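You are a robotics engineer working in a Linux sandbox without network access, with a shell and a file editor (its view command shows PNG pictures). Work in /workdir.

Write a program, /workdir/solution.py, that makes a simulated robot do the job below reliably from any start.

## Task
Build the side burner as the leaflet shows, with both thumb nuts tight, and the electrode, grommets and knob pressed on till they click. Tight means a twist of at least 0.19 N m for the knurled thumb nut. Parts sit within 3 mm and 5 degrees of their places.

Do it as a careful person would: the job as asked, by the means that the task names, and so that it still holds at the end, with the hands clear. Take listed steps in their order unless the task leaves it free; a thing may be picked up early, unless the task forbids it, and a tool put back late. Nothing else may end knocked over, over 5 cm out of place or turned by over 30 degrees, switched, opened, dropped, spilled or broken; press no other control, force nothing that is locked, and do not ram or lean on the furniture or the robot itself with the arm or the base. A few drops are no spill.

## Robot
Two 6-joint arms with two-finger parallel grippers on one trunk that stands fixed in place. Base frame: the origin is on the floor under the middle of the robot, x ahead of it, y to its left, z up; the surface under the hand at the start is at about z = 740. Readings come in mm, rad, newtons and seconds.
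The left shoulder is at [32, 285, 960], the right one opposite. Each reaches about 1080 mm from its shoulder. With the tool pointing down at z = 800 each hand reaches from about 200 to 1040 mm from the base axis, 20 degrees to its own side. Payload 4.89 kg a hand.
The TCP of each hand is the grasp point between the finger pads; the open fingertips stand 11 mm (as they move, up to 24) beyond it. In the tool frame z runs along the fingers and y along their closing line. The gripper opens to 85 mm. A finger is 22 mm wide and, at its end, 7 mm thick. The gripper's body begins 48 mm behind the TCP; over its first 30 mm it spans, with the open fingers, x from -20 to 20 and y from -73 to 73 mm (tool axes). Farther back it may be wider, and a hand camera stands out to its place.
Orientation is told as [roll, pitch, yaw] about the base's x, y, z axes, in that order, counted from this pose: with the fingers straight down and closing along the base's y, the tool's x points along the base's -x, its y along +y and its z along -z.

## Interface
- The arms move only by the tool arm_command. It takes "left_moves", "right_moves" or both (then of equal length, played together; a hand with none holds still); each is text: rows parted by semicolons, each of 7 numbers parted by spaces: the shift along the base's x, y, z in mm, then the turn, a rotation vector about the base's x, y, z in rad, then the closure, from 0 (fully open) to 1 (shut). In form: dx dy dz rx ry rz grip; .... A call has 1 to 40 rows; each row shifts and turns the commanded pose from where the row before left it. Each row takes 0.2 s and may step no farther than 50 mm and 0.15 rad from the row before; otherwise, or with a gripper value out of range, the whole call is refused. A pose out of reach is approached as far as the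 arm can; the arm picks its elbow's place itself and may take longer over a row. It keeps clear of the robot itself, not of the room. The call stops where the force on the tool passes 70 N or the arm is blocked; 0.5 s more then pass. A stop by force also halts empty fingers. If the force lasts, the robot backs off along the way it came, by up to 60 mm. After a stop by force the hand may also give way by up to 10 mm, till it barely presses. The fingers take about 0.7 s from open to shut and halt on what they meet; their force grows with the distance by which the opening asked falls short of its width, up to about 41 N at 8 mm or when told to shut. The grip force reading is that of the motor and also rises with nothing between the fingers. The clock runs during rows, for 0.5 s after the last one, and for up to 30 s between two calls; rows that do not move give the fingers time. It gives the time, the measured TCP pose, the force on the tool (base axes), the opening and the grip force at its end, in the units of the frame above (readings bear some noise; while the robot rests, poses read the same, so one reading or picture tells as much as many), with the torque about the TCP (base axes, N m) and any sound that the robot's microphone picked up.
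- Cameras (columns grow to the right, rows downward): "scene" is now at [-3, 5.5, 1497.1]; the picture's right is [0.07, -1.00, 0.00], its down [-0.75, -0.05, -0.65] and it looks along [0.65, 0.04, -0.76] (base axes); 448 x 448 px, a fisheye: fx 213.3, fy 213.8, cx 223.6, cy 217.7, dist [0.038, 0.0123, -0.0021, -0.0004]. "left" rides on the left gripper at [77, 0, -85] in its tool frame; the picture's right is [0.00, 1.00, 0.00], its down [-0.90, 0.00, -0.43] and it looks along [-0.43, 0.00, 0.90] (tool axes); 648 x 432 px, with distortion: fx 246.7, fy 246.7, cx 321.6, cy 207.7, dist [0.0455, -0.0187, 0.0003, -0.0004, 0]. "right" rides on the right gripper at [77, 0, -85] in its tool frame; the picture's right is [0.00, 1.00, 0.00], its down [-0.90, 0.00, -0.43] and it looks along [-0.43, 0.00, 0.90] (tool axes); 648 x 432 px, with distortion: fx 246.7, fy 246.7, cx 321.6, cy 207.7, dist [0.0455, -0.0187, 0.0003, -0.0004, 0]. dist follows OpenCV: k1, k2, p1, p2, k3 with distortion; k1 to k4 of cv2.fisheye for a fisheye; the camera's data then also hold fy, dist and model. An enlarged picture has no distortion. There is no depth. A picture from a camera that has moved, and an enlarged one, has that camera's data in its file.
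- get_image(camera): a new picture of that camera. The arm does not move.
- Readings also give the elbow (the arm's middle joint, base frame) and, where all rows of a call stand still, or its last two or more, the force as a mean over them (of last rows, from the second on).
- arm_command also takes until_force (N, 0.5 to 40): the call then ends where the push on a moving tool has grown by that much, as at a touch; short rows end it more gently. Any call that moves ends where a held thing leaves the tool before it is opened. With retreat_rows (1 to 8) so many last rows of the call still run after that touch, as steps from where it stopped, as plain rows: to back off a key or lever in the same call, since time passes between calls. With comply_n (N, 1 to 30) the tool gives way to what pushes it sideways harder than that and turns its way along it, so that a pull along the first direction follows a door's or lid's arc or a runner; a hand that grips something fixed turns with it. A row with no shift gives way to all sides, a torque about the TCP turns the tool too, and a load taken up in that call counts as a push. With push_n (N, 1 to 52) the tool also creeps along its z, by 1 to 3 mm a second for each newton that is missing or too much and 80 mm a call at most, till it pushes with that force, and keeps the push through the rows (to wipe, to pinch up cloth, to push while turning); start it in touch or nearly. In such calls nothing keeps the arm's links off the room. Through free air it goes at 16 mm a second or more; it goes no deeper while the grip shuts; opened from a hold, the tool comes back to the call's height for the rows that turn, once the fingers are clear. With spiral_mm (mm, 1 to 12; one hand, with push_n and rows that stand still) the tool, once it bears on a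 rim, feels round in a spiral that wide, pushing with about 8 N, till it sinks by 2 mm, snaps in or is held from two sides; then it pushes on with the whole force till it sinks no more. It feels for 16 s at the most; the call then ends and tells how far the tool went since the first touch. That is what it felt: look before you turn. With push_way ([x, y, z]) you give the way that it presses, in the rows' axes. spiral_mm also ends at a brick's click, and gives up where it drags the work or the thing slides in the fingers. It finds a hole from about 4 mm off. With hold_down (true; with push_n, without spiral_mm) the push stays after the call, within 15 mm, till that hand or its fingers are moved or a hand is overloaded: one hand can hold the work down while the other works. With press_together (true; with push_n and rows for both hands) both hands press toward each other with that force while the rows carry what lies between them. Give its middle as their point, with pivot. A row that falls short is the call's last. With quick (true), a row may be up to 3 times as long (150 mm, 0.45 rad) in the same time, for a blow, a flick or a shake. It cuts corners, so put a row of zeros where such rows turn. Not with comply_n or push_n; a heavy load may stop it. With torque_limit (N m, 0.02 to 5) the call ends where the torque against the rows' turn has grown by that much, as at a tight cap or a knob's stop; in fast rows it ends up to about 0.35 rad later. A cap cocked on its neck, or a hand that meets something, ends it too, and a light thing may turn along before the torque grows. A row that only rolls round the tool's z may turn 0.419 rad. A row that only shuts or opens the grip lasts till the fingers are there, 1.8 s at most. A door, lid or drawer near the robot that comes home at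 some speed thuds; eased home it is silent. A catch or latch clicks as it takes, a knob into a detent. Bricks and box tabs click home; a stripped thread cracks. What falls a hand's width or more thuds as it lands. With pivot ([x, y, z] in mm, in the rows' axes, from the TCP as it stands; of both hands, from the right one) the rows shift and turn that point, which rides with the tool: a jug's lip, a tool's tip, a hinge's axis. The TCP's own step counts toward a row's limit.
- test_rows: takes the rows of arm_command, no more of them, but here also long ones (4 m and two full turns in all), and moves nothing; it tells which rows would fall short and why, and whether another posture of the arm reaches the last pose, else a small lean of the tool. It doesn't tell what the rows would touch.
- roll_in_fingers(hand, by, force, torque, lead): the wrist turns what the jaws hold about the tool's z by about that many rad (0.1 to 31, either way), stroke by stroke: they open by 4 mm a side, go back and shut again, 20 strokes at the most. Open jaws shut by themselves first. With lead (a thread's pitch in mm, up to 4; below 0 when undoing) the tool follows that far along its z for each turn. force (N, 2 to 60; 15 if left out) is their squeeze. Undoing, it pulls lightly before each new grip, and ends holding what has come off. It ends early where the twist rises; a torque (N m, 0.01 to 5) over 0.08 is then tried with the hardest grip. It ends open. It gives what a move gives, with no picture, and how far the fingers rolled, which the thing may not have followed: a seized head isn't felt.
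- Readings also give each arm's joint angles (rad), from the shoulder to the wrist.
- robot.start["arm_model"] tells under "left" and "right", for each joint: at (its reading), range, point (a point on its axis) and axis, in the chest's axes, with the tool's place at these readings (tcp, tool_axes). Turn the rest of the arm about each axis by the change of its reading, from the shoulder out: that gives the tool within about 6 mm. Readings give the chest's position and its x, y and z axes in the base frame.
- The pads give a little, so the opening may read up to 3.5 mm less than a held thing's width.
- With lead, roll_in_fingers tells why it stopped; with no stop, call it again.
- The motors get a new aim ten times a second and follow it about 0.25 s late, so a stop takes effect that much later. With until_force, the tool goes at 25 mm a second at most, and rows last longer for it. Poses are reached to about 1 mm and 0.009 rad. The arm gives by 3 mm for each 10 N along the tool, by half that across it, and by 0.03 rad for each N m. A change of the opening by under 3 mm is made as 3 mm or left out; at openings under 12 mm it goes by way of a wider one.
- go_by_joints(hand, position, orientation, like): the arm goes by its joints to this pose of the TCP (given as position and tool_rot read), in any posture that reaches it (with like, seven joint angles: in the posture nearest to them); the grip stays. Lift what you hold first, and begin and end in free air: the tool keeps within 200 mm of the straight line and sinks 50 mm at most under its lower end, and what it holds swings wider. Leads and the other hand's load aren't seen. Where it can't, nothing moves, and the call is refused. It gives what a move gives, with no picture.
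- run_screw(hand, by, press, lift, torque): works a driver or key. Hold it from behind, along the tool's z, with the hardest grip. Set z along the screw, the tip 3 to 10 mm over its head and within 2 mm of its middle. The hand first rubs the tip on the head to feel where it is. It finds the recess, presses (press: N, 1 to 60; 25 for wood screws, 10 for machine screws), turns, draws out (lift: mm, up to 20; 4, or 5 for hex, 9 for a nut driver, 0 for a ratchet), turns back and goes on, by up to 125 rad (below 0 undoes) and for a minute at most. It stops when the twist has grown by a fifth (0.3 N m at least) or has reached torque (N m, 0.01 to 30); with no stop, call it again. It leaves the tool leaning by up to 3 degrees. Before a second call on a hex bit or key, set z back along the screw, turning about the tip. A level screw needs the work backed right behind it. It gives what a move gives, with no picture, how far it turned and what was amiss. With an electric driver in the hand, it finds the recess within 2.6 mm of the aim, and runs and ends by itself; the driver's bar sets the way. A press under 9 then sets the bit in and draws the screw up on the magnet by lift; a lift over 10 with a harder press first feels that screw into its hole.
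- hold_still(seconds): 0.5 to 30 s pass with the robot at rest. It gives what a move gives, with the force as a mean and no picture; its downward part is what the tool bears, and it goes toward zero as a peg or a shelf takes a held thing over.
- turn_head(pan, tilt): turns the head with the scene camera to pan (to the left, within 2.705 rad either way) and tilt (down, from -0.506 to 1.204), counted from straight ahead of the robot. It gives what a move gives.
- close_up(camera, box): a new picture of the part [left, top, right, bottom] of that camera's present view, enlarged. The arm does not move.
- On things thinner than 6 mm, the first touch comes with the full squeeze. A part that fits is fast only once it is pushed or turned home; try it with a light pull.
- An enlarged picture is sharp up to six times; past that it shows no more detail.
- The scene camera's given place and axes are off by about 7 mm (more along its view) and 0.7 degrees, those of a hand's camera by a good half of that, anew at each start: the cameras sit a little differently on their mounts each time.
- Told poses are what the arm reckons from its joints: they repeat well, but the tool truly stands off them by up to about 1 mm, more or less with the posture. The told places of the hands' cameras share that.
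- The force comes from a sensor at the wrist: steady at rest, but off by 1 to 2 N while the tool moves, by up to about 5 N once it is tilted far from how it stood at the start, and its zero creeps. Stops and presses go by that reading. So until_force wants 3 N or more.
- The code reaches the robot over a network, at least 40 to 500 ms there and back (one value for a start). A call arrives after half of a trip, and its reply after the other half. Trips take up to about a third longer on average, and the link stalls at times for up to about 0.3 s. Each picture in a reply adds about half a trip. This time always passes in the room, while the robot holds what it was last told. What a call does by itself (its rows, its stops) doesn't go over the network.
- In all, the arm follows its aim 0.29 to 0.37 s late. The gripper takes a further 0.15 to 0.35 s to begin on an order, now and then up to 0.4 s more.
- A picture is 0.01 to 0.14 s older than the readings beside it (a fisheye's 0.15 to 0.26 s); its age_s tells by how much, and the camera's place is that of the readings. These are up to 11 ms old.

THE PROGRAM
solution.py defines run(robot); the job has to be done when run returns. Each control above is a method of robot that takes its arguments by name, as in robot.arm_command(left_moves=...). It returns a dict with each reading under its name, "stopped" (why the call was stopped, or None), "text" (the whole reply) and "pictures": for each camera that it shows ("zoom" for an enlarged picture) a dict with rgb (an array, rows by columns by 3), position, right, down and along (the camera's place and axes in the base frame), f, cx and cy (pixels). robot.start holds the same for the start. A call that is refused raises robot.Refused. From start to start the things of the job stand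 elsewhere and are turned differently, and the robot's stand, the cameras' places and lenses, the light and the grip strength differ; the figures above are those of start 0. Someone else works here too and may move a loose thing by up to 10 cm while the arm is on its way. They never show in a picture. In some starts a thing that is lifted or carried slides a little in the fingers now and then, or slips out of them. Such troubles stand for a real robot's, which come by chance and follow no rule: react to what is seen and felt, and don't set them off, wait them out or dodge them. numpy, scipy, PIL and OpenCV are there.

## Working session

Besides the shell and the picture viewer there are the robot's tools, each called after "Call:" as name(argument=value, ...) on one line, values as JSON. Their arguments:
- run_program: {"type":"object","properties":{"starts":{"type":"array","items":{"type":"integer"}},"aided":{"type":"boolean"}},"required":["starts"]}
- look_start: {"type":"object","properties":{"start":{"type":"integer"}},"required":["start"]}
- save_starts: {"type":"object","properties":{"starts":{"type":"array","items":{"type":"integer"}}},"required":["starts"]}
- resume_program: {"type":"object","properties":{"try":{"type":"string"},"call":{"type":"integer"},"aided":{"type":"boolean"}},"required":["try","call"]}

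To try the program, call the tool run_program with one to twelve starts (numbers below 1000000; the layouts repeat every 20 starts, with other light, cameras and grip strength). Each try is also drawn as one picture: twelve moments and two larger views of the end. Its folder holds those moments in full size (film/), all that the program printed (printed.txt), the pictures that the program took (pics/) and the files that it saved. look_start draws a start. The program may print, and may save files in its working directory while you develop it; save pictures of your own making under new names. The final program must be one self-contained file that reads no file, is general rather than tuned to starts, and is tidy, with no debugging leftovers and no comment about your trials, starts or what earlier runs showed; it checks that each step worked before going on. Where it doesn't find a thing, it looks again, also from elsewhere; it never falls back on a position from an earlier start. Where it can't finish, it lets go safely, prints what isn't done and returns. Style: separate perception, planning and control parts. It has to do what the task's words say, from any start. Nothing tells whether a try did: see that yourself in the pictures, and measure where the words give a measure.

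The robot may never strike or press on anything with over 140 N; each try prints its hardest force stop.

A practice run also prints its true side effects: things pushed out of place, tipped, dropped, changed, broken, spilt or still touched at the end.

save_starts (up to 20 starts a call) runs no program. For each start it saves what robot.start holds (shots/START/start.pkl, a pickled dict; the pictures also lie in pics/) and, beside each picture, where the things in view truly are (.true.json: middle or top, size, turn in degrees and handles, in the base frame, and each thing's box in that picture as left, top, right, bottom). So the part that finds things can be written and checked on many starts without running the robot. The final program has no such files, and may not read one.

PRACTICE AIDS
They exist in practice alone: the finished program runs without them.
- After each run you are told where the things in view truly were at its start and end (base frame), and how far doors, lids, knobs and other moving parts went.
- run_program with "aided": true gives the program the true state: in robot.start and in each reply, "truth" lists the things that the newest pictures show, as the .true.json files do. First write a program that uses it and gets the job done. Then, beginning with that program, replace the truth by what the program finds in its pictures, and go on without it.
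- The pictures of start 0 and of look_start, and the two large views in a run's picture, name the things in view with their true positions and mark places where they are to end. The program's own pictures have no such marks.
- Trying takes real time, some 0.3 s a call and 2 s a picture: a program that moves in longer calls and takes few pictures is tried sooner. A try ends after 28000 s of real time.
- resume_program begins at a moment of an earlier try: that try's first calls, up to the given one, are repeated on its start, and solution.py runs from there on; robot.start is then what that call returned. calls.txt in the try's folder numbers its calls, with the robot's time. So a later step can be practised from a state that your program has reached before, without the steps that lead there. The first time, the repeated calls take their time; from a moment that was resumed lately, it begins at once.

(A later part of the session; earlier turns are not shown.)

```bash
cd /workdir/dev; cat src/30_find.py
```

```text
# ======================================================================================
# Perception: finding things
# ======================================================================================

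STEEP = 0.8   # a part that tilts more than this lies rather than stands
GUARD_TOPPLED = [spin(yaw) @ turn(EX * math.pi / 2) @ spin(roll)   # on one of its legs, or on the ends of both
                 for yaw in all_round(22) for roll in (0, -0.75 * math.pi)]


def table_tint_in(views):
    """The tint of the table, which is the greenest large surface in the views."""
    plan = Plan((330, -650), (1050, 650), TABLE_Z, 6.0)
    seen = np.vstack([drawn[valid] for drawn, valid in (plan.draw(view, tint(view.logs)) for view in views)])
    greenest = np.percentile(seen[:, 0], 15)
    return np.median(seen[np.abs(seen[:, 0] - greenest) < 0.03], 0)


class Outline:
    """What a view should show of a thing: edges, with the thing's colour inside them and another outside."""

    def __init__(self, view, kind, pose, others, cell):
        shape, eye = kind.shape, pose.local(view.eye)
        pitch = max(shape.pitch, kind.radius / 9)
        points, tangents = shape.edges(eye, pitch)
        world = pose(points)
        seen = ~view.behind_fingers(world) & ~view.behind(others, world)
        points, tangents, world = points[seen], tangents[seen], world[seen]
        pixel = float(view.pixel_size(pose(kind.middle)))
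        self.view, self.grain = view, 2 ** max(0, round(2 * math.log2(cell / pixel)) / 2)
        self.maps = view.cues(self.grain)
        along = view.project(pose(points + 0.2 * tangents)) - view.project(world)
        direction = np.round(np.arctan2(along[:, 0], -along[:, 1]) / math.pi * DIRECTIONS).astype(int) % DIRECTIONS
        self.points, self.layer, self.weight = world, direction, np.ones(len(world))
        if kind.colour in COLOURS:
            aside = unit(np.cross(tangents, eye - points)) * 1.6 * pixel * self.grain
            probes = np.vstack([points + aside, points - aside])
            rays = unit(probes - eye)
            inside = shape.hides(probes + rays * 2 * kind.radius, eye)
            weight = np.where(inside, 0.5, -0.5)
            weight *= ~view.behind([other for other in others if other.kind.colour == kind.colour],
                                   pose(probes + rays * 250))
            if kind.shiny:
                depth = pose(probes)[:, 2] - pose(shape.skin)[:, 2].max() + 2.5
                weight *= ~inside | shape.hides(probes - rays * (depth / (rays @ pose.R[2]))[:, None], eye)
            self.points = np.vstack([world, pose(probes)])
            self.layer = np.r_[direction, np.full(len(probes), DIRECTIONS + COLOURS.index(kind.colour))]
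            self.weight = np.r_[self.weight, weight]
        self.weight *= pitch / (pixel * self.grain)

    def evidence(self, shifts):
        """For each shift of the thing, what speaks for it less what speaks against it; and the most there could be."""
        pixels = self.view.project(self.points + shifts[:, None])
        cells = np.clip(np.floor((pixels + 0.5) / self.grain) + 1, 0, vec(*self.maps.shape[1::-1]) - 1).astype(int)
        found = self.maps[cells[..., 1], cells[..., 0], self.layer]
        return found @ self.weight / 100, (found != 0) @ np.abs(self.weight)


def grid(span, step, axes=(EX, EY)):
    """Shifts in a disc of the plane of the two axes."""
    ticks = step * np.arange(-(span // step), span // step + 1)
    return np.array([a * axes[0] + b * axes[1] for a in ticks for b in ticks if math.hypot(a, b) <= span + step / 2])


class Ground:
    """The heights on which a loose part may come to rest: those of the table and of the things' broad tops."""

    def __init__(self, things):
        skin = np.vstack([thing.skin for thing in things])
        self.tops = np.full((520, 720), TABLE_Z, np.float32)
        np.maximum.at(self.tops, self._cells(skin), skin[:, 2])
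        self.tops = cv2.erode(cv2.dilate(self.tops, np.ones((3, 3))), np.ones((7, 7)))

    def _cells(self, points):
        cells = np.clip((points[..., :2] - (100, -900)) // 2.5, 0, vec(*self.tops.shape) - 1).astype(int)
        return cells[..., 0], cells[..., 1]

    def under(self, points):
        return self.tops[self._cells(points)]

    def settle(self, skin, shifts):
        """The shifts, each raised or lowered till a thing with this skin rests."""
        skin = skin[np.argsort(skin[:, 2])]
        lowest = skin[np.unique((skin[:, :2] // 5) @ (1000, 1), return_index=True)[1]]
        return shifts + UP * (self.under(lowest + shifts[:, None]) - lowest[:, 2]).max(1)[:, None]


def search(kind, poses, shifts, views, others, cell, ground=None):
    """Each of the poses at its best shift, at rest if the ground is given, with the evidence for it; the best first."""
    found = []
    for pose in poses:
        tried = ground.settle(pose(kind.shape.skin), shifts) if ground else shifts
        evidence = sum(Outline(view, kind, pose, others, cell).evidence(tried)[0] for view in views)
        best = int(np.argmax(evidence))
        found.append((float(evidence[best]), pose.shifted(tried[best])))
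    return sorted(found, key=lambda pair: -pair[0])


def likeness(kind, pose, views, others, cell):
    """The share (-1 to 1) of the evidence for the thing at this pose, and the most evidence that there could be."""
    evidence, most = np.sum([Outline(view, kind, pose, others, cell).evidence(np.zeros((1, 3))) for view in views], 0)
    return float(evidence[0] / max(most[0], 6 * kind.radius / cell)), float(most[0])


def rested(kind, axes, middle, floor):
    """The pose with these axes that has its middle over the given point and its lowest point on the floor."""
    place = middle - axes @ kind.middle
    return Pose((*place[:2], floor - (kind.shape.skin @ axes[2]).min()), axes)


def postures(kind, step, tilts):
    """The axes, about step apart, that a thing of this kind can have at these tilts."""
    def angles(arc):
        return np.linspace(0, arc, max(1, round(arc / step)), endpoint=False)

    spins = angles(2 * math.pi / kind.sameness) if kind.sameness else [0.0]
    return [turn(heading(angle / max(math.sin(tilt), 1e-6)) * tilt) @ spin(roll)
            for tilt in tilts for angle in angles(2 * math.pi * math.sin(tilt)) for roll in spins]


def best_views(views, point, others, count):
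    """The views that show the point largest."""
    showing = [view for view in views if view.shows(point[None], others, 8)[0]]
    return sorted(showing, key=lambda view: norm(view.eye - point) / view.focal[0])[:count]


def traced(kind):
    """The kind with the shape by which its pose is measured most finely."""
    return replace(kind, shape=GUARD_TOP) if kind is GUARD_KIND else kind


def depth_in(slab, thing):
    """How deep the thing reaches into the pan or the board; 0 for anything else."""
    if slab.kind not in (PAN_KIND, BOARD_KIND):
        return 0.0
    return -slab.kind.shape.solids[0].distance(slab.pose.local(thing.skin)).min()


class Finder:
    """Looks for a thing of one kind in some views, among other things that may hide it or bear it."""

    def __init__(self, kind, views, others, cell):
        self.kind, self.views, self.others, self.cell = kind, views, others, cell
        self.ground = Ground(others)

    def rated(self, pose, free, reach=2.0):
        """The thing fitted to the views from this pose, with its score; and the weight of the evidence for it."""
        reaches = self.cell * np.r_[np.geomspace(reach, 1, round(math.log2(reach)) + 1), 0.7, 0.7]
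        pose, support = fit_pose(self.kind, pose, self.views, free, reaches, self.others)
        share, most = likeness(self.kind, pose, self.views, self.others, 0.7 * self.cell)
        if self.kind is GUARD_KIND and pose.tilt < STEEP:
            _, top = fit_pose(traced(self.kind), pose, self.views, free, reaches[-2:], self.others, stiffness=1.0)
            dbg2('pan top',round(share,2),round(support,2),round(top,2),pose(self.kind.middle).round(),round(pose.tilt,2))  #D
            support = 0.5 * support + top - 0.25
        thing = Thing(self.kind, pose)
        seen = np.mean([view.share_shown(thing, self.others) for view in self.views])
        sunk = max(TABLE_Z - thing.skin[:, 2].min(), *(depth_in(other, thing) for other in self.others))
        thing.score = float((share + support) * min(1.0, seen / 0.7) - 0.25 - 0.1 * max(0.0, sunk - 10))
        return thing, thing.score * most

    def candidates(self, point, span, axes, cell):
        poses = [rested(self.kind, R, point, float(self.ground.under(point))) for R in axes]
        shifts = grid(max(span, 2 * cell), cell)
        return [pose for _, pose in search(self.kind, poses, shifts, self.views, self.others, cell, self.ground)]

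    def resting(self, point, span):
        """The best finds within span of the point that rest on a level top."""
        kind, finds = self.kind, []
        for tilt in kind.rests:
            axes = postures(kind, np.clip(3.5 * self.cell / kind.radius, 0.1, 0.45), [tilt])
            free = freedoms((EX, EY), (UP,) if len(axes) > 1 else (), kind.radius)
            finds += [self.rated(pose, free) for pose in self.candidates(point, span, axes, self.cell)[:2]]
        return finds

    def leaning(self, point, span, count=8):
        """The best finds within span of the point that lean on something."""
        kind = self.kind
        step, coarseness = (0.28, max(1.0, 6.0 / self.cell)) if kind.sameness else (0.45, 1.0)
        axes = postures(kind, step, kind.leans) + (GUARD_TOPPLED if kind is GUARD_KIND else [])
        poses = self.candidates(point, span, axes, coarseness * self.cell)[:count]
        return [self.loosely(pose, 2 * coarseness) for pose in poses]

    def loosely(self, pose, reach=2.0):
        """The find near this pose, free to move in all ways; it weighs less than one that rests."""
        free = freedoms(np.eye(3), pose.R.T[:3 if self.kind.sameness else 2], self.kind.radius)
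        thing, weight = self.rated(pose, free, reach)
        return thing, 0.87 * weight


def best_find(finds):
    return max(finds, key=lambda find: find[1])[0]


def bright_lines(view):
    """How surely (0 to 1) each pixel lies on a thin bright line."""
    shine = np.log(view.rgb.astype(np.float32) + 12) @ SHINE
    ridge = cv2.morphologyEx(cv2.GaussianBlur(shine, (0, 0), 0.6), cv2.MORPH_TOPHAT, np.ones((5, 5)))
    return cv2.GaussianBlur(np.clip(ridge / 0.2 - 0.25, 0, 1), (0, 0), 0.7)


class TableMap:
    """The views' colours, redrawn from above and merged."""

    def __init__(self, views, pan, leaflet):
        others = [pan, leaflet]
        self.plan = Plan((280, -760), (1160, 760), TABLE_Z, 3.0)
        self.plan.points[..., 2] = Ground(others).under(self.plan.points) + 12
        self.views, self.others = views, others
        merged = self.merge(
            self.plan, lambda view: np.dstack([*view.colours().values(), np.max(edge_maps(view.logs, 1), 0)]))
        self.colours = dict(zip((*COLOURS, "edged"), np.moveaxis(merged, -1, 0)))
        self.colours["edged"] *= PAN.solids[0].distance(pan.pose.local(self.plan.points - UP * 16)) < -3
        _, labels, stats, _ = cv2.connectedComponentsWithStats((self.colours["table"] > 0.6).astype(np.uint8))
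        green = np.argwhere(labels == 1 + np.argmax(stats[1:, cv2.CC_STAT_AREA]))[:, ::-1]
        whole = cv2.fillConvexPoly(np.zeros(labels.shape, np.uint8), cv2.convexHull(green.astype(np.int32)), 1)
        self.on_table = cv2.erode(whole, np.ones((11, 11)), borderValue=0)
        behind = self.plan.cells(leaflet.pose([(-3, -214, 0), (-3, 214, 0), (600, 360, 0), (600, -360, 0)]))
        cv2.fillConvexPoly(self.on_table, np.round(behind).astype(np.int32), 0)

    def merge(self, plan, image_of):
        total, weights = 0.0, 1e-3
        for view in self.views:
            drawn, valid = plan.draw(view, image_of(view))
            valid[valid] = ~view.behind(self.others, plan.points[valid])
            weight = (valid * (300 / np.linalg.norm(plan.points - view.eye, axis=-1)) ** 4)[..., None]
            total, weights = total + weight * drawn.reshape(valid.shape + (-1,)), weights + weight
        return (total / weights).astype(np.float32)

    def without(self, plan, image, things):
        """The image, drawn on the plan, with the places of the things wiped out."""
        image = image * cv2.resize(self.on_table, image.shape[::-1])
        for thing in things:
            for column, row in np.unique(np.round(plan.cells(thing.skin)).astype(int), axis=0):
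                cv2.circle(image, (column, row), 2, 0, -1)
        return image

    def spots(self, colour, radius, count, taken):
        """Points around which, within radius, there is most of the colour, apart from the things taken."""
        present = self.without(self.plan, self.colours[colour], taken)
        cells = round(radius / self.plan.cell)
        disc = cv2.getStructuringElement(cv2.MORPH_ELLIPSE, (2 * cells + 1, 2 * cells + 1)).astype(np.float32)
        cover = cv2.GaussianBlur(cv2.filter2D(present, -1, disc / disc.sum()), (0, 0), 0.25 * cells)
        cover -= 0.7 * cv2.GaussianBlur(present, (0, 0), 2 * cells)
        points = []
        while len(points) < count and cover.max() > 0.04:
            peak = np.unravel_index(np.argmax(cover), cover.shape)[::-1]
            points.append(self.plan.points[peak[::-1]])
            cv2.circle(cover, tuple(map(int, peak)), round(1.7 * cells), 0, -1)
        return points

    def guard_poses(self, count, taken):
        """Poses at which thin bright lines, at the height of a wind guard's top edge, meet at a right angle."""
        plan = Plan((280, -760), (1160, 760), TABLE_Z + GUARD_HEIGHT, 2.0)
        lines = cv2.morphologyEx(self.merge(plan, bright_lines)[..., 0], cv2.MORPH_TOPHAT, np.ones((5, 5)))
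        lines, length = self.without(plan, lines, taken), round(GUARD_LEG / plan.cell)

        def leg(angle):
            kernel = np.zeros((2 * length + 1, 2 * length + 1), np.uint8)
            end = length * (1 + heading(angle)[:2])
            cv2.line(kernel, (length, length), tuple(map(int, np.round(end))), 255, 1, cv2.LINE_AA)
            return np.maximum(cv2.filter2D(lines, -1, np.float32(kernel / kernel.sum())), 0)

        best, best_angle, poses = np.zeros_like(lines), np.zeros_like(lines), []
        for first in np.linspace(0, math.pi / 2, 30, endpoint=False):
            angles = first + all_round(4)
            legs = [leg(angle) for angle in angles]
            for angle, one, other in zip(angles, legs, legs[1:] + legs):
                best_angle[one * other > best] = angle
                best = np.maximum(best, one * other)
        for _ in range(count):
            row, column = map(int, np.unravel_index(np.argmax(best), best.shape))
            poses.append(Pose(plan.place((column, row)) - UP * GUARD_HEIGHT, spin(best_angle[row, column])))
            cv2.circle(best, (column, row), 12, 0, -1)
        return poses


def find_leaflet(views, pan):
    """The leaflet, which stands somewhere behind the pan and faces the robot."""
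    poses = [Pose((pan.p[0] + 200, pan.p[1], TABLE_Z), spin(angle)) for angle in np.arange(-0.6, 0.61, 0.1)]
    others = [Thing(PAN_KIND, pan)]
    pose = search(LEAFLET_KIND, poses, grid(220, 12), views, others, 12)[0][1]
    pose, _ = fit_pose(LEAFLET_KIND, pose, views, freedoms((EX, EY), (UP,), 200), (20, 10, 5, 3), others)
    return Thing(LEAFLET_KIND, pose, likeness(LEAFLET_KIND, pose, views, others, 5)[0])


def overlapping(a, b):
    """Whether the two things can't both be there."""
    if norm(a.middle - b.middle) > a.kind.radius + b.kind.radius:
        return False
    small, large = sorted((a, b), key=lambda thing: thing.kind.radius)
    if small.kind is large.kind and norm(a.middle - b.middle) < 0.8 * a.kind.radius:
        return True
    if large.kind in (PAN_KIND, BOARD_KIND):
        return depth_in(large, small) > 10
    least = 2.5 if large.kind is GUARD_KIND else 0.35 * min(small.kind.radius, 16)
    return np.linalg.norm(large.skin - small.middle, axis=1).min() < least


def survey_finder(kind, point, views, others):
    """A finder with the views of the table that show this point best; None if none of them shows it."""
    showing = best_views(views, point + UP * 5, others, 4 if kind is GUARD_KIND else 3)
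    return Finder(kind, showing, others, np.clip(kind.radius / 25, 1.5, 5)) if showing else None


def hinted_finds(kind, count, table, things, lost):
    """Things that may be of this kind, at the places where the table's map hints at one."""
    alike, finds = [thing for thing in things if thing.kind.colour == kind.colour], []
    if kind is GUARD_KIND:
        spots = [pose(kind.middle) for pose in table.guard_poses(count + 3, alike)]
    else:
        radius = kind.radius * (0.75 if kind.radius < 25 else 0.95)
        spots = table.spots(kind.colour, radius, count + 3, alike)
        if lost and kind.colour == "pale":
            spots += table.spots("edged", radius, 14, [thing for thing in things if thing.kind is not PAN_KIND])
    for spot in spots:
        finder, span = survey_finder(kind, spot, table.views, things), np.clip(0.5 * kind.radius, 16, 40)
        if finder:
            leaning = finder.leaning(spot, span) if lost and kind.sameness else []
            finds.append(best_find(finder.resting(spot, span) + leaning))
    return finds


def fallen_finds(lost, table, things):
    """Things that may be the large part that was lost, in any posture near where it fell."""
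    kind, spot = lost.kind, vec(*lost.middle[:2], TABLE_Z + PAN_HEIGHT)
    finder = Finder(kind, best_views(table.views, spot, [], 5), things, kind.radius / 25)
    return [thing for thing, _ in finder.resting(spot, 120) + finder.leaning(spot, 120, 24)] if finder.views else []


def find_things(scene, table, mistaken=()):
    """Adds the things that are missing to the scene, as far as they can be found, and gives them.

    Finds like the mistaken ones are passed over.
    """
    def possible(thing):
        return thing.score > 0.1 and not any(overlapping(thing, other) for other in (*scene.around(), *mistaken))

    known = len(scene.others)
    for kind in sorted(filter(scene.missing, (BOARD_KIND, *PART_KINDS)), key=lambda kind: -kind.radius):
        lost = scene.lost if scene.lost and scene.lost.kind is kind else None
        finds = hinted_finds(kind, scene.missing(kind), table, scene.around(), lost)
        if lost and kind.sameness and not any(thing.score > 0.7 and possible(thing) for thing in finds):
            finds += fallen_finds(lost, table, scene.around())
        for thing in finds:
            thing.score += 0.2 * bool(lost and norm((thing.middle - lost.middle)[:2]) < 150)
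        for thing in sorted(finds, key=lambda thing: -thing.score):
            dbg2('   ',kind.name,thing.middle,round(thing.pose.tilt,2),round(thing.score,2))  #D
            if scene.missing(kind) and possible(thing):
                scene.others.append(thing)
    return scene.others[known:]


def still_there(thing, views, others):
    """Whether the views show the thing at its place, or don't show that place at all."""
    finder = thing.kind is not LEAFLET_KIND and survey_finder(thing.kind, thing.middle, views, others)
    return not finder or finder.rated(thing.pose, freedoms((EX, EY)))[0].score > 0.2


def follow_pan(scene, views):
    """Brings the pan's pose up to date if it has been shifted."""
    def fitted(pose, reaches):
        return fit_pose(PAN_KIND, pose, views, LEVEL, reaches, scene.loose(LEAFLET_KIND), scene.filled)

    known = scene.pan.pose
    views = best_views(views, known.p + UP * 60, [], 4)
    if views:
        turned = [known @ Pose(R=spin(angle)) for angle in np.arange(-0.48, 0.49, 0.04)]
        rough = search(PAN_KIND, turned, grid(120, 4), views, [], 4)[0][1]
        pose, support = max(fitted(known, (3, 1.5, 1)), fitted(rough, (6, 3, 1.5, 1)), key=lambda fit: fit[1])
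        dbg2('    pan', pose.p - known.p, pose.yaw - known.yaw, support, rough.p - known.p)  #D
        if support > 0.2 and norm(pose(STEM) - known(STEM)) + norm(pose.p - known.p) > 3:
            scene.pan.pose = pose


def take_stock(scene, views):
    """Drops from the scene what these views of the whole table don't bear out. Gives their map."""
    follow_pan(scene, views)
    scene.others = [thing for thing in scene.others if still_there(thing, views, scene.around(thing))]
    return TableMap(views, scene.pan, *scene.loose(LEAFLET_KIND))


def with_pointer(pose, views):
    """A knob's pose, turned about its axis as its red pointer shows; None where that isn't seen."""
    spots = grid(13, 0.25)
    points = pose(spots + UP * KNOB_TOP)
    red = np.zeros(len(spots))
    for view in views:
        if unit(view.eye - points[0]) @ pose.axis > 0.4:
            red += view.sample(view.colours()["red"], view.project(points)[None])[0] * ~view.behind_fingers(points)
    stripe = spots[red > 0.5 * max(red.max(), 0.8)]
    if len(stripe) < 120:
        return None
    along = np.linalg.eigh(np.cov(stripe.T))[1][:, -1]
    outward = unit(stripe.mean(0))
    return pose @ Pose(R=spin(bearing(-(along * np.sign(along @ outward) + 0.25 * outward))))


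def examine(thing, views, scene, span):
    """The thing as close views show it within span of its supposed place; None if it isn't there."""
    kind, others = thing.kind, scene.around(thing)
    span = max(span, 45 if kind is GUARD_KIND else 0.25 * kind.radius)
    finder = Finder(kind, views, others, np.clip(max(kind.radius, span) / 25, 0.8, 2.5))
    finds = finder.resting(thing.middle, span)
    finds += [finder.loosely(pose) for pose in (thing.pose, best_find(finds).pose)]
    finds += finder.leaning(thing.middle, span)
    for seat in scene.free(seat for seat in SEATS if seat.kind is kind and seat.fixing != "rest"):
        home = scene.pan.pose @ seat.pose
        if norm(home(kind.middle) - thing.middle) < span + 10:
            finds += [finder.rated(home.shifted(UP * gap), freedoms(np.eye(3))) for gap in np.arange(0, seat.depth, 2)]
    found = best_find(finds)
    dbg2('    examined', [(round(t.pose.tilt,2),round(t.score,2),round(w)) for t,w in sorted(finds,key=lambda f:-f[1])[:5]])  #D
    if found.score < 0.42:
        return None
    if not kind.sameness:
        axes = spin(bearing(found.pose.axis)) @ turn(EY * found.pose.tilt)
        found.pose = Pose(found.middle - axes @ kind.middle, axes)
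    if kind is GUARD_KIND and found.pose.tilt < 0.03:
        found.pose, _ = fit_pose(traced(kind), found.pose, views, LEVEL, (2, 1), others)
    if kind is KNOB_KIND and found.pose.tilt < STEEP:
        found.pose = with_pointer(found.pose, views)
    return found if found.pose else None


def confirm(thing, view, others):
    """The level shift that brings the thing to where the view shows it; None if it isn't near its place."""
    kind = traced(thing.kind) if thing.pose.tilt < 0.2 else thing.kind
    pose, support = fit_pose(kind, thing.pose, [view], freedoms((EX, EY)), (2.5, 1.5, 0.8), others, stiffness=1.0)
    seen = support - 0.3 if kind.shape.line_width else likeness(kind, pose, [view], others, 0.8)[0]
    dbg('    confirm',(pose.p-thing.pose.p).round(2),round(support,2),round(seen,2))  #D
    return pose.p - thing.pose.p if seen > 0 else None


def held_pose(thing, view, others):
    """Where the view shows a thing that is supposed to be in the fingers at its pose; None if it can't tell.

    Between the pads it can only have slid along them, and turned about its axis or the line on which they close.
    """
    kind, (across, closing, along) = traced(thing.kind), view.tool.R.T
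    rolls = np.arange(-0.16, 0.17, 0.08) if kind is BASE_KIND else [0.0]
    free = freedoms((across, closing, along), (closing, thing.pose.axis)[:min(2, len(rolls))], kind.radius)
    if kind is GROMMET_KIND:
        share = min(1.0, view.opening / kind.handles[0].width)
        kind = replace(kind, shape=Squashed(kind.shape, closing @ thing.pose.R, share))
    reaches, pad = (2.5, 1.5, 1, 0.7), thing.pose.local(view.tool(UP * 18))
    fits = [fit_pose(kind, thing.pose, [view], free[:, :3], reaches, stiffness=3)]
    if thing.kind is not GUARD_KIND:
        turned = [thing.pose.nudged(np.r_[0, 0, 0, closing * angle], pad) @ Pose(R=spin(roll))
                  for angle in np.arange(-0.32, 0.33, 0.08) for roll in rolls]
        slid = search(kind, turned, grid(7, 0.8, (across, along)), [view], others, 0.85)[:9]
        fits += [fit_pose(kind, pose, [view], free, reaches, stiffness=3) for _, pose in slid]

    def merit(fit):
        turned_by = norm(turn_of(fit[0].R @ thing.pose.R.T))
        return fit[1] - 0.015 * norm(fit[0](pad) - thing.pose(pad)) - 0.2 * turned_by - 0.04 * (turned_by > 1e-6)

    pose, support = max(fits, key=merit)
    dbg('    held',*[(np.round(view.tool.R.T@(p(pad)-thing.pose(pad)),2),np.round(view.tool.R.T@turn_of(p.R@thing.pose.R.T),2)[1:],round(e,2)) for p,e in (fits[0],max(fits[1:] or fits,key=merit))])  #D
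    if kind is KNOB_KIND:
        pose = with_pointer(pose, [view]) or pose
    return pose if support > 0.2 else None


def sits(thing, view, others):
    """Whether the view shows a part at the pose that it should have."""
    kind = traced(thing.kind)
    pose, support = fit_pose(kind, thing.pose, [view], freedoms((EX, EY)), (1.5, 1, 0.7), others, stiffness=1.0)
    share, _ = likeness(thing.kind, pose, [view], others, np.clip(kind.radius / 35, 0.6, 1.8))
    dbg('    sits', pose.p - thing.pose.p, support, share, view.share_shown(thing, others))  #D
    return support + share > 0.45 and norm(pose.p - thing.pose.p) < 2.5


def track_pan(scene, wide, close, others):
    """The pan's pose from a wide view, refined where a close view looks; None if it isn't near its place."""
    pose, support = fit_pose(PAN_KIND, scene.pan.pose, [wide], LEVEL, (6, 3, 1.5, 1), others, scene.filled)
    near, fit = fit_pose(PAN_KIND, pose, [close], freedoms((EX, EY)), (1.5, 1, 0.7), others, scene.filled, 3.0)
    dbg('    pan',(pose.p-scene.pan.pose.p).round(2),round(pose.yaw-scene.pan.pose.yaw,4),round(support,2),(near.p-pose.p).round(2),round(fit,2))  #D
    return near if support > 0.22 else None
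```

```bash
cd /workdir/dev; cat src/60_plan.py; cat dbg.py; cat inj.py; cat lg; cat rg
```

```text
class Room:
    """The things that a hand has to keep clear of, as points on their surfaces."""

    def __init__(self, things):
        self.points = np.vstack([thing.skin for thing in things])

    def clearance(self, tool, blocks, beneath=0.8):
        """The least distance from blocks on the tool to the things. What lies wholly beneath them doesn't count."""
        least = 30.0
        for frame, group in itertools.groupby(blocks, lambda block: block.frame):
            low, high = np.array([(block.low, block.high) for block in group]).transpose(1, 0, 2)
            pose = tool @ frame
            lowest = pose.p[2] + np.minimum(low * pose.R[2], high * pose.R[2]).sum(1).min()
            if lowest < TABLE_Z + 0.8:
                return lowest - TABLE_Z - 0.8
            local = pose.local(self.points[self.points[:, 2] > lowest - beneath])
            local = local[((local > low.min(0) - least) & (local < high.max(0) + least)).all(1)][:, None]
            out = np.maximum(np.maximum(low - local, local - high), 0)
            least = math.sqrt((out * out).sum(-1).min(initial=least ** 2))
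        return least

    def links_clear(self, arm, joints):
        """Whether the forearm and the wrist keep off the table and the things."""
        tool, points, _ = arm.forward(joints)
        chain = [points[2], points[3], points[4], tool(UP * -242), tool(UP * -190)]
        balls = np.vstack([np.linspace(a, b, 5) for a, b in zip(chain, chain[1:])])
        tall = self.points[self.points[:, 2] > balls[:, 2].min() - LINK_RADIUS]
        return balls[:, 2].min() > TABLE_Z + LINK_RADIUS and cdist(tall, balls).min(initial=np.inf) > LINK_RADIUS

    def allows(self, arm, tool, blocks, clearance):
        joints = arm.joints_for(tool)
        return (joints is not None and self.clearance(tool, blocks, clearance) >= clearance
                and self.links_clear(arm, joints))

    def stance(self, arm, tool, blocks, rise):
        """The clearance of a hand that comes down by rise to this pose; 0 if the arm can't do that."""
        clearance = self.clearance(tool, blocks)
        for part in (0.3, 0.6, 1.0):
            if clearance > LEAST_CLEARANCE:
                clearance = min(clearance, self.clearance(tool.shifted(part * rise), blocks))
        if clearance > LEAST_CLEARANCE and arm.joints_for(tool.shifted(rise)) is not None:
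            joints = arm.joints_for(tool)
            if joints is not None and self.links_clear(arm, joints):
                return clearance
        return 0.0

    def route(self, arm, start, end, blocks):
        """Poses that lead from start to end over or round the things, as low as may be; None if there is no way."""
        at_ends = [(pose.p, self.clearance(pose, blocks, 15) - 1) for pose in (start, end)]

        def clear(pose):
            needed = min(15.0, *(least + 0.1 * norm((pose.p - place)[:2]) for place, least in at_ends))
            return self.clearance(pose, blocks, 15) >= needed

        for detour, lift in itertools.product((0, 110, 220), (0, 20, 45, 75, 110, 150)):
            z = max(start.p[2], end.p[2]) + lift
            corners = [Pose((*pose.p[:2], z), pose.R) for pose in (start, end)]
            if detour:
                x = max(start.p[0], end.p[0]) - detour
                corners[1:1] = [Pose((min(pose.p[0], x), *pose.p[1:]), pose.R) for pose in corners]
            corners = [start, *(arm.within_reach(corner) for corner in corners), end]
            if None in corners:
                continue
            legs = [(a, b) for a, b in zip(corners, corners[1:]) if apart(a, b)] or [(start, end)]
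            samples = [pose for a, b in legs for pose in arm.path(a, b, 12.0, 0.1)][:-1]
            if all(map(clear, samples)) and all(self.allows(arm, pose, blocks, 0) for pose in samples[::3]):
                return [b for _, b in legs]
        return None


def apart(a, b, distance=0.05, angle=0.001):
    return norm(a.p - b.p) > distance or norm(turn_of(a.R @ b.R.T)) > angle


def hand_blocks(opening, closing_to=None):
    return finger_blocks(opening, closing_to) + BODY_BLOCKS


def load_blocks(kind, hold):
    """The room that a held part takes; hold is the tool's pose in the part's frame."""
    frame, skins = hold.inverse(), [solid.skin(5.0) for solid in kind.shape.solids]
    return [Block(skin.min(0), skin.max(0), frame) for skin in skins]


def camera_over(eye, axes):
    """The pose of the tool with these axes that has its camera at eye."""
    return Pose(eye - axes @ CAMERA_ON_TOOL.p, axes)


def calibration_poses(arm, pan):
    """Poses that show the pan from near and far, with the hand turned widely."""
    middle, poses = pan(EY * -20), []
    for yaw, back, side, height in ((-2.1, 50, 0, 260), (-2.1, 10, 0, 160), (0, 10, 0, 160), (0, 60, 130, 240),
                                    (0, 60, -130, 240), (2.1, 50, 0, 260), (2.1, 10, 0, 160)):
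        yaw += bearing(middle - arm.hub)
        poses.append(camera_over(middle + spin(yaw) @ vec(-back, side, height), tool_axes(yaw)))
    return poses


def pan_poses(arm, pan, round_):
    """Poses that show the pan's top from the arm's side; each round looks from other places."""
    yaw = bearing(pan.p - arm.hub) + (0, 0.5, -0.5)[round_ % 3]
    return [camera_over(pan(EY * -20) + spin(yaw) @ vec(-back, arm.side * side, 200), tool_axes(yaw))
            for back, side in ((110, 20), (-10, 70))]


def survey_poses(arm, round_=0):
    """Poses that show the arm's half of the table; each round looks from other places."""
    dx, dy = ((0, 0), (-50, -130), (50, 90))[round_ % 3]
    return [camera_over(vec(x + dx, arm.side * (y + dy), TABLE_Z + 270), tool_axes(0, -EY * pitch))
            for x, y, pitch in ((400, 190, 0), (590, 190, 0), (680, 190, 0.45), (760, 450, 0.2), (590, 450, 0),
                                (400, 450, 0))]


def viewpoints(hand, thing, others, count):
    """Poses of the tool from which its camera sees the thing well, from count directions."""
    room, blocks = Room([thing, *others]), hand_blocks(FULL_OPENING)
    skin = thing.skin
    points = skin[skin[:, 2] >= thing.middle[2]]
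    points = points[::max(1, len(points) // 60)]
    yaw = bearing(thing.middle - hand.arm.hub)
    height = 175 + 0.9 * thing.kind.radius
    options = []
    for back, side, lean in itertools.product((0, 0.35, 0.7, 1.0), (0, -0.35, 0.35), (0, 0.3, 0.6)):
        axes = tool_axes(yaw, heading(yaw - math.pi / 2) * lean)
        eye = thing.middle + height * (UP - back * heading(yaw) + side * heading(yaw + math.pi / 2))
        tool = camera_over(eye, axes)
        seen = hand.camera_at(tool, FULL_OPENING).shows(points, others, 15).mean()
        options.append((seen - 0.15 * (lean + abs(back - 0.3) + 0.3 * abs(side)), eye, tool))
    chosen = {}
    for _, eye, tool in sorted(options, key=lambda option: -option[0]):
        if all(norm(eye - other) > 0.45 * height for other in chosen.values()):
            if len(chosen) < count and room.allows(hand.arm, tool, blocks, 15):
                chosen[tool] = eye
    return list(chosen)


@dataclass(eq=False)
class Goal:
    """Where to put a part, coming down from rise above and with the fingers above floor.

    poses tells, for each pose that will do, what it costs to go on from there; they differ by turns about the vertical.
    With roll, a round part is turned about its axis till the fingers close level, and by roll more.
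    """
    poses: dict
    floor: float = TABLE_Z + 1.6
    rise: float = 25.0
    seat: Seat = None
    roll: float = None

    @classmethod
    def of_seat(cls, seat, pan):
        pose = pan @ seat.pose
        poses = [pose @ Pose(R=spin(angle)) for angle in all_round(seat.turns)]
        return cls(dict.fromkeys(poses, 0.0), pose.p[2] + seat.floor, seat.depth + HOVER, seat)

    def targets(self, handle):
        rolled = Pose() if self.roll is None else Pose(R=spin(self.roll) @ handle.frame.R.T)
        return [(pose @ rolled, later) for pose, later in self.poses.items()]


@dataclass(eq=False)
class Transfer:
    """One hand's way to take a thing to a goal; hold is the tool's pose in the thing's frame."""
    hand: object
    thing: Thing
    goal: Goal
    target: Pose
    handle: Handle
    hold: Pose
    cost: float


def run_up(tool):
    """From a grasp back to where the hand waits before it."""
    return unit(UP - tool.axis) * 65


@functools.cache
def pad_choices(low, high, length, lean):
    """Places for the middle of a fingertip's end, how much of a handle the pad then covers, and of its middle line."""
    axes = tool_axes(0, EY * lean)
    tips = np.array([(x, 0, z) for x in np.arange(-15, 15.1, 0.5) for z in np.arange(low - 15, high + 15, 0.5)])
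    patch = np.array([[(x, 0, z) for z in np.linspace(low, high, 16)] for x in np.linspace(-0.5, 0.5, 5) * length])
    local = (patch - tips[:, None, None]) @ axes
    covered = (np.abs(local[..., 0]) < 10.8) & (local[..., 2] < 0) & (local[..., 2] > -34)
    aside, deep = local[..., 0].mean((1, 2)), -local[..., 2].mean((1, 2))
    return tips, covered.mean((1, 2)) * (high - low) - 0.01 * deep, covered[:, 2].mean(1) * (high - low), aside


def hold_on(handle, lean, floors, offset):
    """The tool's pose in the part's frame that covers most of the handle with the fingertips above each floor.

    floors pairs a pose of the part with a height. Also gives the length of the handle that the pads cover.
    """
    tips, cover, line, aside = pad_choices(handle.low, handle.high, max(handle.length, handle.width / 2), lean)
    axes = tool_axes(0, EY * lean)
    merit = np.where(line >= 3, cover - 3 * (line < 5) - (1.15 if offset else 0.15) * np.abs(aside - offset), -np.inf)
    for pose, floor in floors:
        frame = pose @ handle.frame
        upward = frame.R[2]
        droop = np.abs(upward @ axes)[:2] @ (11, handle.opening / 2 + 7)
        merit = np.where(frame.p[2] + tips @ upward - droop >= floor, merit, -np.inf)
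    best = int(np.argmax(merit))
    hold = handle.frame @ Pose(tips[best] - axes[:, 2] * fingertip(handle.width), axes)
    return hold, line[best] if np.isfinite(merit[best]) else 0.0


def lean_of(axes):
    return math.acos(np.clip(-axes[2, 2], -1, 1))


def makeshift_handles(thing):
    """Handles for a round part that lies with too little room at its sides: narrow ones, and skew ones."""
    handles = []
    for skew in all_round(24):
        frame = Pose(thing.middle, spin(bearing(thing.pose.axis) + skew))
        skin = frame.local(thing.skin)
        across = skin[np.abs(skin[:, 0]) < 12, 1]
        frame = thing.pose.inverse() @ frame @ Pose(EY * (across.min() + across.max()) / 2)
        cost = 6 + 6 * abs(math.sin(2 * skew)) + 3 * abs(math.sin(skew))
        width, least = round(np.ptp(across)), np.ptp(thing.kind.shape.skin, axis=0).min()
        handles.append(Handle(frame, width, -4, 4, cost=cost, slack=6.0, give=width - least))
    return handles


def grasp_options(thing, goal, handles):
    """Ways to hold the thing both where it is and at the goal, each with its cost; the cheapest first."""
    leans = [sign * lean for lean in (0, 0.2, 0.4, 0.52, 1.05, 1.17, 1.37) for sign in (1, -1)][1:] + [math.pi / 2]
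    leans += [lean - math.copysign(math.pi, lean) for lean in leans]
    floor, options = thing.skin[:, 2].min() + 1.6, []
    steepest = 0.05 if goal.seat and goal.seat.fixing == "screw" else 1.1
    for handle in handles:
        target = goal.targets(handle)[0][0]
        for lean in leans:
            axes = handle.frame.R @ tool_axes(0, EY * lean)
            taking, putting = thing.pose.R @ axes, target.R @ axes
            slant = abs(taking[2, 1])
            if lean_of(taking) > 1.1 or lean_of(putting) > steepest or slant > 0.72:
                continue
            for higher, offset in ((0, 0), (0, 5), (0, -5), (BOARD_HEIGHT, 0)):
                hold, covered = hold_on(handle, lean, [(thing.pose, floor + higher), (target, goal.floor)], offset)
                if covered:
                    cost = (5 * (lean_of(taking) + lean_of(putting)) + 8 * slant + 20 * max(0, slant - 0.5)
                            + 0.5 * max(0, 10 - covered) + 12 * (covered < 5)
                            + handle.cost + 0.6 * abs(offset) + 0.15 * higher)
                    options.append((cost, handle, hold))
    return sorted(options, key=lambda option: option[0])


def transfers(hands, thing, goal, room, handles):
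    """The ways to take the thing to the goal in one grip that leave the hand room at both ends; the cheapest first."""
    judged, waiting = {}, []

    def stance_cost(hand, tool, handle, rise):
        key = (hand.side, handle.opening, *np.round(np.r_[tool.p * 10, tool.R.ravel() * 100, rise]).astype(int))
        if key not in judged:
            clearance = room.stance(hand.arm, tool, hand_blocks(handle.opening, handle.width), rise)
            twist = abs(wrap(yaw_and_lean(tool.R)[0] - bearing(tool.p - hand.arm.hub)))
            reach = norm(tool(UP * -242) - hand.arm.hub)
            failures = sum(not apart(tool, pose, 90, 0.3) for pose in hand.failed_at)
            judged[key] = np.inf if clearance <= LEAST_CLEARANCE else (
                0.25 * max(0, 8 - clearance) ** 2 + 0.15 * twist ** 2 + reach / 400 + max(0, reach - 850) / 30
                + 8 * failures)
        return judged[key]

    for cost, handle, hold in grasp_options(thing, goal, handles):
        waiting.sort(key=lambda way: way.cost)
        while waiting and waiting[0].cost < cost + min(goal.poses.values()) + 2:
            yield waiting.pop(0)
        grasp, skin = thing.pose @ hold, hold.local(thing.kind.shape.skin)
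        if min(block.distance(skin).min() for block in hand_blocks(handle.opening)) < LEAST_CLEARANCE:
            continue
        for hand in hands:
            so_far = cost + stance_cost(hand, grasp, handle, run_up(grasp))
            if np.isfinite(so_far) and hand.arm.joints_for(grasp.shifted(UP * LIFT)) is not None:
                ways = [Transfer(hand, thing, goal, target, handle, hold,
                                 so_far + stance_cost(hand, target @ hold, handle, UP * goal.rise) + later)
                        for target, later in goal.targets(handle)]
                waiting += [way for way in ways if np.isfinite(way.cost)]
    yield from sorted(waiting, key=lambda way: way.cost)


def plan_transfer(hands, thing, goal, others, more_handles=()):
    """The best way to take the thing to the goal in one grip; None if there is none."""
    room = Room(others)
    for way in itertools.islice(transfers(hands, thing, goal, room, [*thing.kind.handles, *more_handles]), 12):
        start, end = (thing.pose @ way.hold).shifted(UP * LIFT), (way.target @ way.hold).shifted(UP * goal.rise)
        if room.route(way.hand.arm, start, end, hand_blocks(way.handle.width) + load_blocks(thing.kind, way.hold)):
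            return way
    return None


def cheapest(ways):
    return min(filter(None, ways), key=lambda way: way.cost, default=None)


def free_spots(scene, thing, count=3):
    """Roomy places on the table to set a part down on; first those that both hands reach."""
    points = Room(scene.around(thing)).points[::3, :2]
    inner = cv2.distanceTransform(scene.table.on_table, cv2.DIST_L2, 3) * scene.table.plan.cell
    spots = np.array(list(itertools.product(np.arange(380, 900, 20.0), np.arange(-600, 601, 20.0), [TABLE_Z])))
    columns, rows = np.round(scene.table.plan.cells(spots)).astype(int).T
    room = np.minimum(cdist(spots[:, :2], points).min(1), inner[rows, columns] + 20) - thing.kind.radius
    merit = (np.minimum(room, 90) - 0.15 * np.maximum(np.abs(spots[:, 1]) - 150, 0) - 0.02 * np.abs(spots[:, 0] - 520)
             - 0.2 * np.maximum(spots[:, 0] - 740, 0))
    chosen = []
    for k in np.argsort(-merit):
        if len(chosen) < count and room[k] > 20 and all(norm(spots[k] - spot) > 130 for spot in chosen):
            chosen.append(spots[k])
    return chosen


def on_table(kind, axes, spot, turns=12):
    """Poses of a part that rests at the spot with these axes, turned all round about the vertical."""
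    return [rested(kind, spin(angle) @ axes, spot, TABLE_Z) for angle in all_round(turns)]


def plan_aside(hands, scene, thing):
    """A transfer that takes the thing, as it lies or stands, to where there is more room; None if there is none."""
    lying = not thing.kind.sameness and abs(math.cos(thing.pose.tilt)) < 0.8
    for spot in free_spots(scene, thing):
        goal = Goal(dict.fromkeys(on_table(thing.kind, thing.pose.R, spot), 0.0))
        way = plan_transfer(hands, thing, goal, scene.around(thing), makeshift_handles(thing) if lying else ())
        if way:
            return way
    return None


def neighbours(thing, scene):
    """The loose parts that may keep the hand from this one; the nearest first."""
    gaps = {other: cdist(other.skin, thing.skin).min()
            for other in scene.others if other is not thing and other.kind.handles}
    return sorted((other for other in gaps if gaps[other] < 50), key=gaps.get)


def plan_step(hands, scene, thing, seat):
    """The next transfer on the thing's way to its seat: straight there, or to where it can be gripped better."""
    kind, others = thing.kind, scene.around(thing)

    def to_seat(part):
        fit = kind is ELECTRODE_KIND or part.pose.tilt < STEEP
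        return plan_transfer(hands, part, Goal.of_seat(seat, scene.pan.pose), others) if fit else None

    def to_feet(part):
        return plan_transfer(hands, part, Goal(dict.fromkeys(on_table(kind, np.eye(3), part.middle), 0.0)), others)

    def by_way_of(spot, tilt, onward):
        """The best transfer that leaves the part at the spot with this tilt, from where onward finds a way."""
        poses = on_table(kind, turn(EY * tilt), spot)
        if tilt == math.pi / 2 or (seat.turns < 24 and thing.pose.tilt < STEEP):
            ways = [onward(Thing(kind, pose)) for pose in poses]
        else:
            ways = [onward(Thing(kind, rested(kind, np.eye(3), spot, TABLE_Z)))] * len(poses)
        costs = {pose: way.cost for pose, way in zip(poses, ways) if way}
        rolls = (0.0, math.pi) if tilt else (None,)
        return cheapest(plan_transfer(hands, thing, Goal(costs, roll=roll), others) for roll in rolls if costs)

    direct = to_seat(thing)
    if direct and direct.cost < 26:
        return direct
    stages = [(math.pi / 2, to_seat)] * (kind is ELECTRODE_KIND) + [(0.0, to_seat)]
    if thing.pose.tilt > STEEP and kind.radius < 27:
        stages.append((math.pi / 2, to_feet))
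    elif thing.pose.tilt > 2:
        stages.append((TIPPED, to_seat))
    for (tilt, onward), spot in itertools.product(stages, free_spots(scene, thing)):
        way = by_way_of(spot, tilt, onward)
        if way:
            return cheapest([direct, way])
    return direct or plan_aside(hands, scene, thing)
import pickle, time as _time
np.set_printoptions(precision=2,suppress=True,linewidth=250)
_D=dict(truth={},log=[],t=0,n=0,last=None,out=None,t0=_time.time())
def _fmt(a):
    if isinstance(a,(float,np.floating)): return f'{a:.3f}'.rstrip('0')
    if isinstance(a,np.ndarray): return '['+' '.join(f'{x:.3g}' if abs(x)<0.1 and abs(x)>=0.0005 else f'{x:.1f}' for x in a.ravel())+']'
    if isinstance(a,(tuple,list)): return '('+' '.join(map(_fmt,a))+')'
    return str(a)
def dbg(*a):
    if _D['out'] is None: _D['out']=open('dbg.txt','w')
    print(f"c{_D['n']} v{len(_D['log'])} t{_D['t']:.0f}",*map(_fmt,a),file=_D['out'],flush=True)
def dbg2(*a): pass
def _note(r):
    _D['t']=r.get('time_s',_D['t']); _D['last']=r
    if r.get('truth') is not None and r.get('pictures'): _D['truth']=r['truth']
def dbg_robot(robot):
    class Spy:
        start=robot.start; Refused=robot.Refused
        def __getattr__(self,name):
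            f=getattr(robot,name)
            def call(**k):
                r=f(**k); _D['n']+=1; _note(r)
                ex=_extra(r)
                if ex and name not in ('get_image','close_up'): dbg('   ~',name[:4],*[f'{a}={b}' for a,b in k.items() if a in ('until_force','push_n','spiral_mm','by')],ex)
                return r
            return call
    _note(robot.start)
    return Spy()
def _extra(r):
    return ' | '.join(l for l in r['text'].split('\n') if l and not l.startswith(('left_','right_','chest','head','time_s','left joints','right joints','truth'))).replace('; the commanded pose now lies on the row\'s line, as far along as the tool got','').replace('the force on the tool changed by as much as was asked','FORCE').replace('it sank and bears again, or is held from two sides','SANK').replace('tool went since the first touch','went').replace('the twist at the wrist rose to the torque asked for','TIGHT')[:300]
def _true(kind,near):
    c=[t for t in _D['truth'] if t['name'].endswith(kind.name.split()[-1])]
    return min(c,key=lambda t:norm(near-t['centre'])) if c else None
def dbg_view(h,pic):
    pic=dict(pic); pic['rgb']=cv2.imencode('.png',np.asarray(pic['rgb'])[...,:3])[1]
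    if 'views' not in _D: _D['views']=open('views.pkl','wb')
    pickle.dump((h.side,pic,h.opening,h.mount.p,h.mount.R,h.table_tint,_D['truth'],_D['n']),_D['views']); _D['views'].flush(); _D['log'].append(0)
def dbg_scene(sc):
    dbg('scene',*[f"{t.kind.name.split()[-1][:4]}{_fmt(t.middle.round())}T{t.pose.tilt:.1f}s{t.score:.2f}" for t in sc.others])
def dbg_thing(tag,h,old,new):
    if new is None:
        t=_true(old.kind,old.middle); dbg('      @',tag,old.kind.name.replace(' ','_'),*[f'{x:.5f}' for x in (*old.pose.p,*turn_of(old.pose.R))])
        return dbg(tag,old.kind.name,'NONE at',old.middle,'TRUE',t and (t['centre'],t['tilt'],t['yaw']),'yaw',math.degrees(old.pose.yaw))
    t=_true(new.kind,new.middle)
    dbg(tag,h.side[0],new.kind.name,new.middle,'moved',new.middle-old.middle,'tilt',round(math.degrees(new.pose.tilt),1),'yaw',round(math.degrees(new.pose.yaw),1),'s',new.score,*(('TRUE',vec(*t['centre'])-new.middle,t['tilt'],t['yaw'],t['foot_top_z']) if t else ()))
    dbg('      @',tag,new.kind.name.replace(' ','_'),*[f'{x:.5f}' for x in (*new.pose.p,*turn_of(new.pose.R))])
def dbg_hand(tag,h,ref):
    dbg(tag,h.side[0],'d',h.measured.p-ref.p,'r',turn_of(h.measured.R@ref.R.T),'F',h.reading('ft_force'),'w',h.opening,'g',h.reading('grasp_force'))
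def dbg_transfer(t):
    g=t.thing.pose@t.hold; p=t.target@t.hold
    dbg('== transfer',t.thing.kind.name,t.hand.side,'cost',t.cost,'grasp',g.p,yaw_and_lean(g.R),'put',p.p,yaw_and_lean(p.R),'seat' if t.goal.seat else 'table')
def dbg_end():
    import resource; dbg('end real',_time.time()-_D['t0'],'cpu',_time.process_time(),'MB',resource.getrusage(resource.RUSAGE_SELF).ru_maxrss//1024)
_KINDS={k.name:k for k in (*PART_KINDS,PAN_KIND,BOARD_KIND,LEAFLET_KIND)}
_SEATS=[s for st in STEPS for s in st]
_RES=None
def dbg_checkpoint(b):
    sc=b.scene; P=lambda p:(p.p,p.R)
    st=dict(n=_D['n'],hands=[dict(mount=P(h.mount),tint=h.table_tint,pose=P(h.pose),offset=h.offset,asked=h.asked_opening,parked=h.parked) for h in b.hands],
        pan=P(sc.pan.pose),others=[(t.kind.name,P(t.pose),t.score) for t in sc.others],filled=[_SEATS.index(s) for s in sc.filled],on_table=sc.table.on_table,start=_D.get('start'))
    pickle.dump(st,open(f"state_{_D['n']}.pkl",'wb')); dbg('checkpoint')
def _scene_of(st):
    sc=Scene(Pose(*st['pan'])); sc.others=[Thing(_KINDS[n],Pose(*p),s) for n,p,s in st['others']]; sc.filled=[_SEATS[i] for i in st['filled']]
    sc.table=TableMap.__new__(TableMap); sc.table.on_table=st['on_table']; sc.table.plan=Plan((280,-760),(1160,760),TABLE_Z+12,3.0)
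    return sc
def dbg_builder(robot):
    if _RES is None:
        _D['start']={k:v for k,v in robot.start.items() if k!='pictures'}; _D['start']['pictures']={s:robot.start['pictures'][s] for s in('left','right')}
        return Builder(dbg_robot(robot))
    st=pickle.load(open(_RES,'rb')); now=robot.start; spy=dbg_robot(robot); spy.start=_D['start']=st['start']; _D['n']=st['n']
    b=Builder(spy); b.scene=_scene_of(st); b.prepare=lambda:None
    for h,d in zip(b.hands,st['hands']):
        h.mount,h.table_tint,h.pose,h.offset,h.asked_opening,h.parked=Pose(*d['mount']),d['tint'],Pose(*d['pose']),d['offset'],d['asked'],d['parked']; h.reply=now
    return b
_NOISE=0.0
_rng=np.random.default_rng(1)
def dbg_disturb(home):
    if not _NOISE: return home
    d=heading(_rng.uniform(0,6.3))*_NOISE; dbg('disturb',d); return home.shifted(d)

# ---- practice harness: lets parts fall out of the fingers during carries
_irng=None; _INJ=dict(due=None,p=0.6,done=set(),lost=None,alltruth={})
_note0=_note
def _note(r):
    _note0(r)
    if r.get('truth') is not None and r.get('pictures') and _INJ['lost'] is not None: _INJ['seen']+=r['truth']
_take0=Builder.take
def _take(self,tr):
    global _irng
    if _irng is None: _irng=np.random.default_rng(int(abs(self.scene.pan.pose.p[0])*1e4)%1000003)
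    _take0(self,tr); _INJ['due']=None
    key=(tr.thing.kind.name,len(self.scene.filled))
    p=_INJ['p']*(0.6 if tr.thing.kind is BASE_KIND else 1)
    if key not in _INJ['done'] and not (tr.goal.seat and self.scene.has_entered(tr.thing,tr.goal.seat)):
        if tr.goal.seat or _irng.random()<0.4:
            _INJ['done'].add(key)
            if _irng.random()<p: _INJ['due']=_D['t']+_irng.uniform(0.7,5.0); _INJ['b']=self
Builder.take=_take
_follow0=Hand.follow
def _follow(self,poses,**o):
    due=_INJ['due']
    if due is None or not self.kind or o: return _follow0(self,poses,**o)
    k=int((due-_D['t'])/0.2)
    if k>=len(poses)+2 or k>36: return _follow0(self,poses,**o)
    k=max(0,min(k,len(poses))-1); _INJ['due']=None
    poses=(list(poses)+[poses[-1]]*4)[:k+4]; rows=[]; c0=min(1,max(0,1-self.asked_opening/85)); op=min(85,self.opening+6); c1=1-op/85
    for i,pose in enumerate(poses):
        rows.append(' '.join(f'{x:.5f}' for x in (*(pose.p-self.pose.p),*turn_of(pose.R@self.pose.R.T),c0 if i<k else c1))); self.pose=pose
    kind=self.kind; self.reply=self.order('arm_command',**{f'{self.side}_moves':';'.join(rows)}); self.pose=self.measured; self.asked_opening=op+2
    dbg('INJECT',kind.name,'at',self.held.middle); _INJ['lost']=(kind,self.held.middle); _INJ['seen']=[]
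    raise Trouble('DROPPED')
Hand.follow=_follow
_survey0=Builder.survey
def _survey(self):
    v0=len(_D['log']); known=[t.middle for t in self.scene.around()]; _survey0(self)
    if _INJ['lost'] is None: return
    kind,at=_INJ['lost']; _INJ['lost']=None
    c=[t for t in _INJ['seen'][::-1] if t['name'].endswith(kind.name.split()[-1]) and min(norm(m-t['centre']) for m in known)>6]
    if not c: return dbg('LOST',kind.name,'survey',v0,len(_D['log']),'not in truth')
    t=min(c,key=lambda t:norm(at-t['centre'])); v1=len(_D['log'])
    th=Thing(kind,Pose(vec(*t['centre'])-kind.middle)); hand=min(self.hands,key=lambda h:norm(th.middle-h.arm.hub)+100*h.parked)
    others=[o for o in self.scene.around() if not(o.kind is kind and norm(o.middle-th.middle)<25)]
    try:
        hand.asked_opening=FULL_OPENING
        for pose in viewpoints(hand,th,others,3): self.travel(hand,pose); hand.look(th.skin,16)
    except Trouble as e: dbg('harness',e)
    dbg('LOST',kind.name,'survey',v0,v1,len(_D['log']),'truth',t['centre'],t['tilt'],t['yaw'],t['foot_top_z'],'found',len(others)<len(self.scene.around()))
Builder.survey=_survey
_insert0=Builder.insert
def _insert(self,hand,seat,home):
    if seat.kind is SUPPORT_KIND and not _INJ.get('pop'):
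        _INJ['pop']=True
        if _irng.random()<0.4: hand.popped=True; dbg('INJECT pop')
    return _insert0(self,hand,seat,home)
Builder.insert=_insert
#!/bin/bash
grep -v '   @\|checkpoint\|get_image\|close_up' /workdir/runs/$1*/dbg.txt | cut -c1-${W:-220}
#!/bin/bash
# rg run from to [pattern]
awk -v a=$2 -v b=$3 '{c=substr($1,2)+0} c>=a && c<=b' /workdir/runs/$1*/dbg.txt | grep -v '   @\|checkpoint\|get_image\|close_up' | grep -E "${4:-TROUBLE|studied|transfer|INJECT|touched|built|STEP}" | sed 's/ t[0-9]* / /; s/\.0\([] )]\)/\1/g; s/\.\([ )]\)/\1/g; s/\(\.[0-9]\)[0-9]*/\1/g; s/thumb //; s/burner //' | cut -c1-${W:-150}
```

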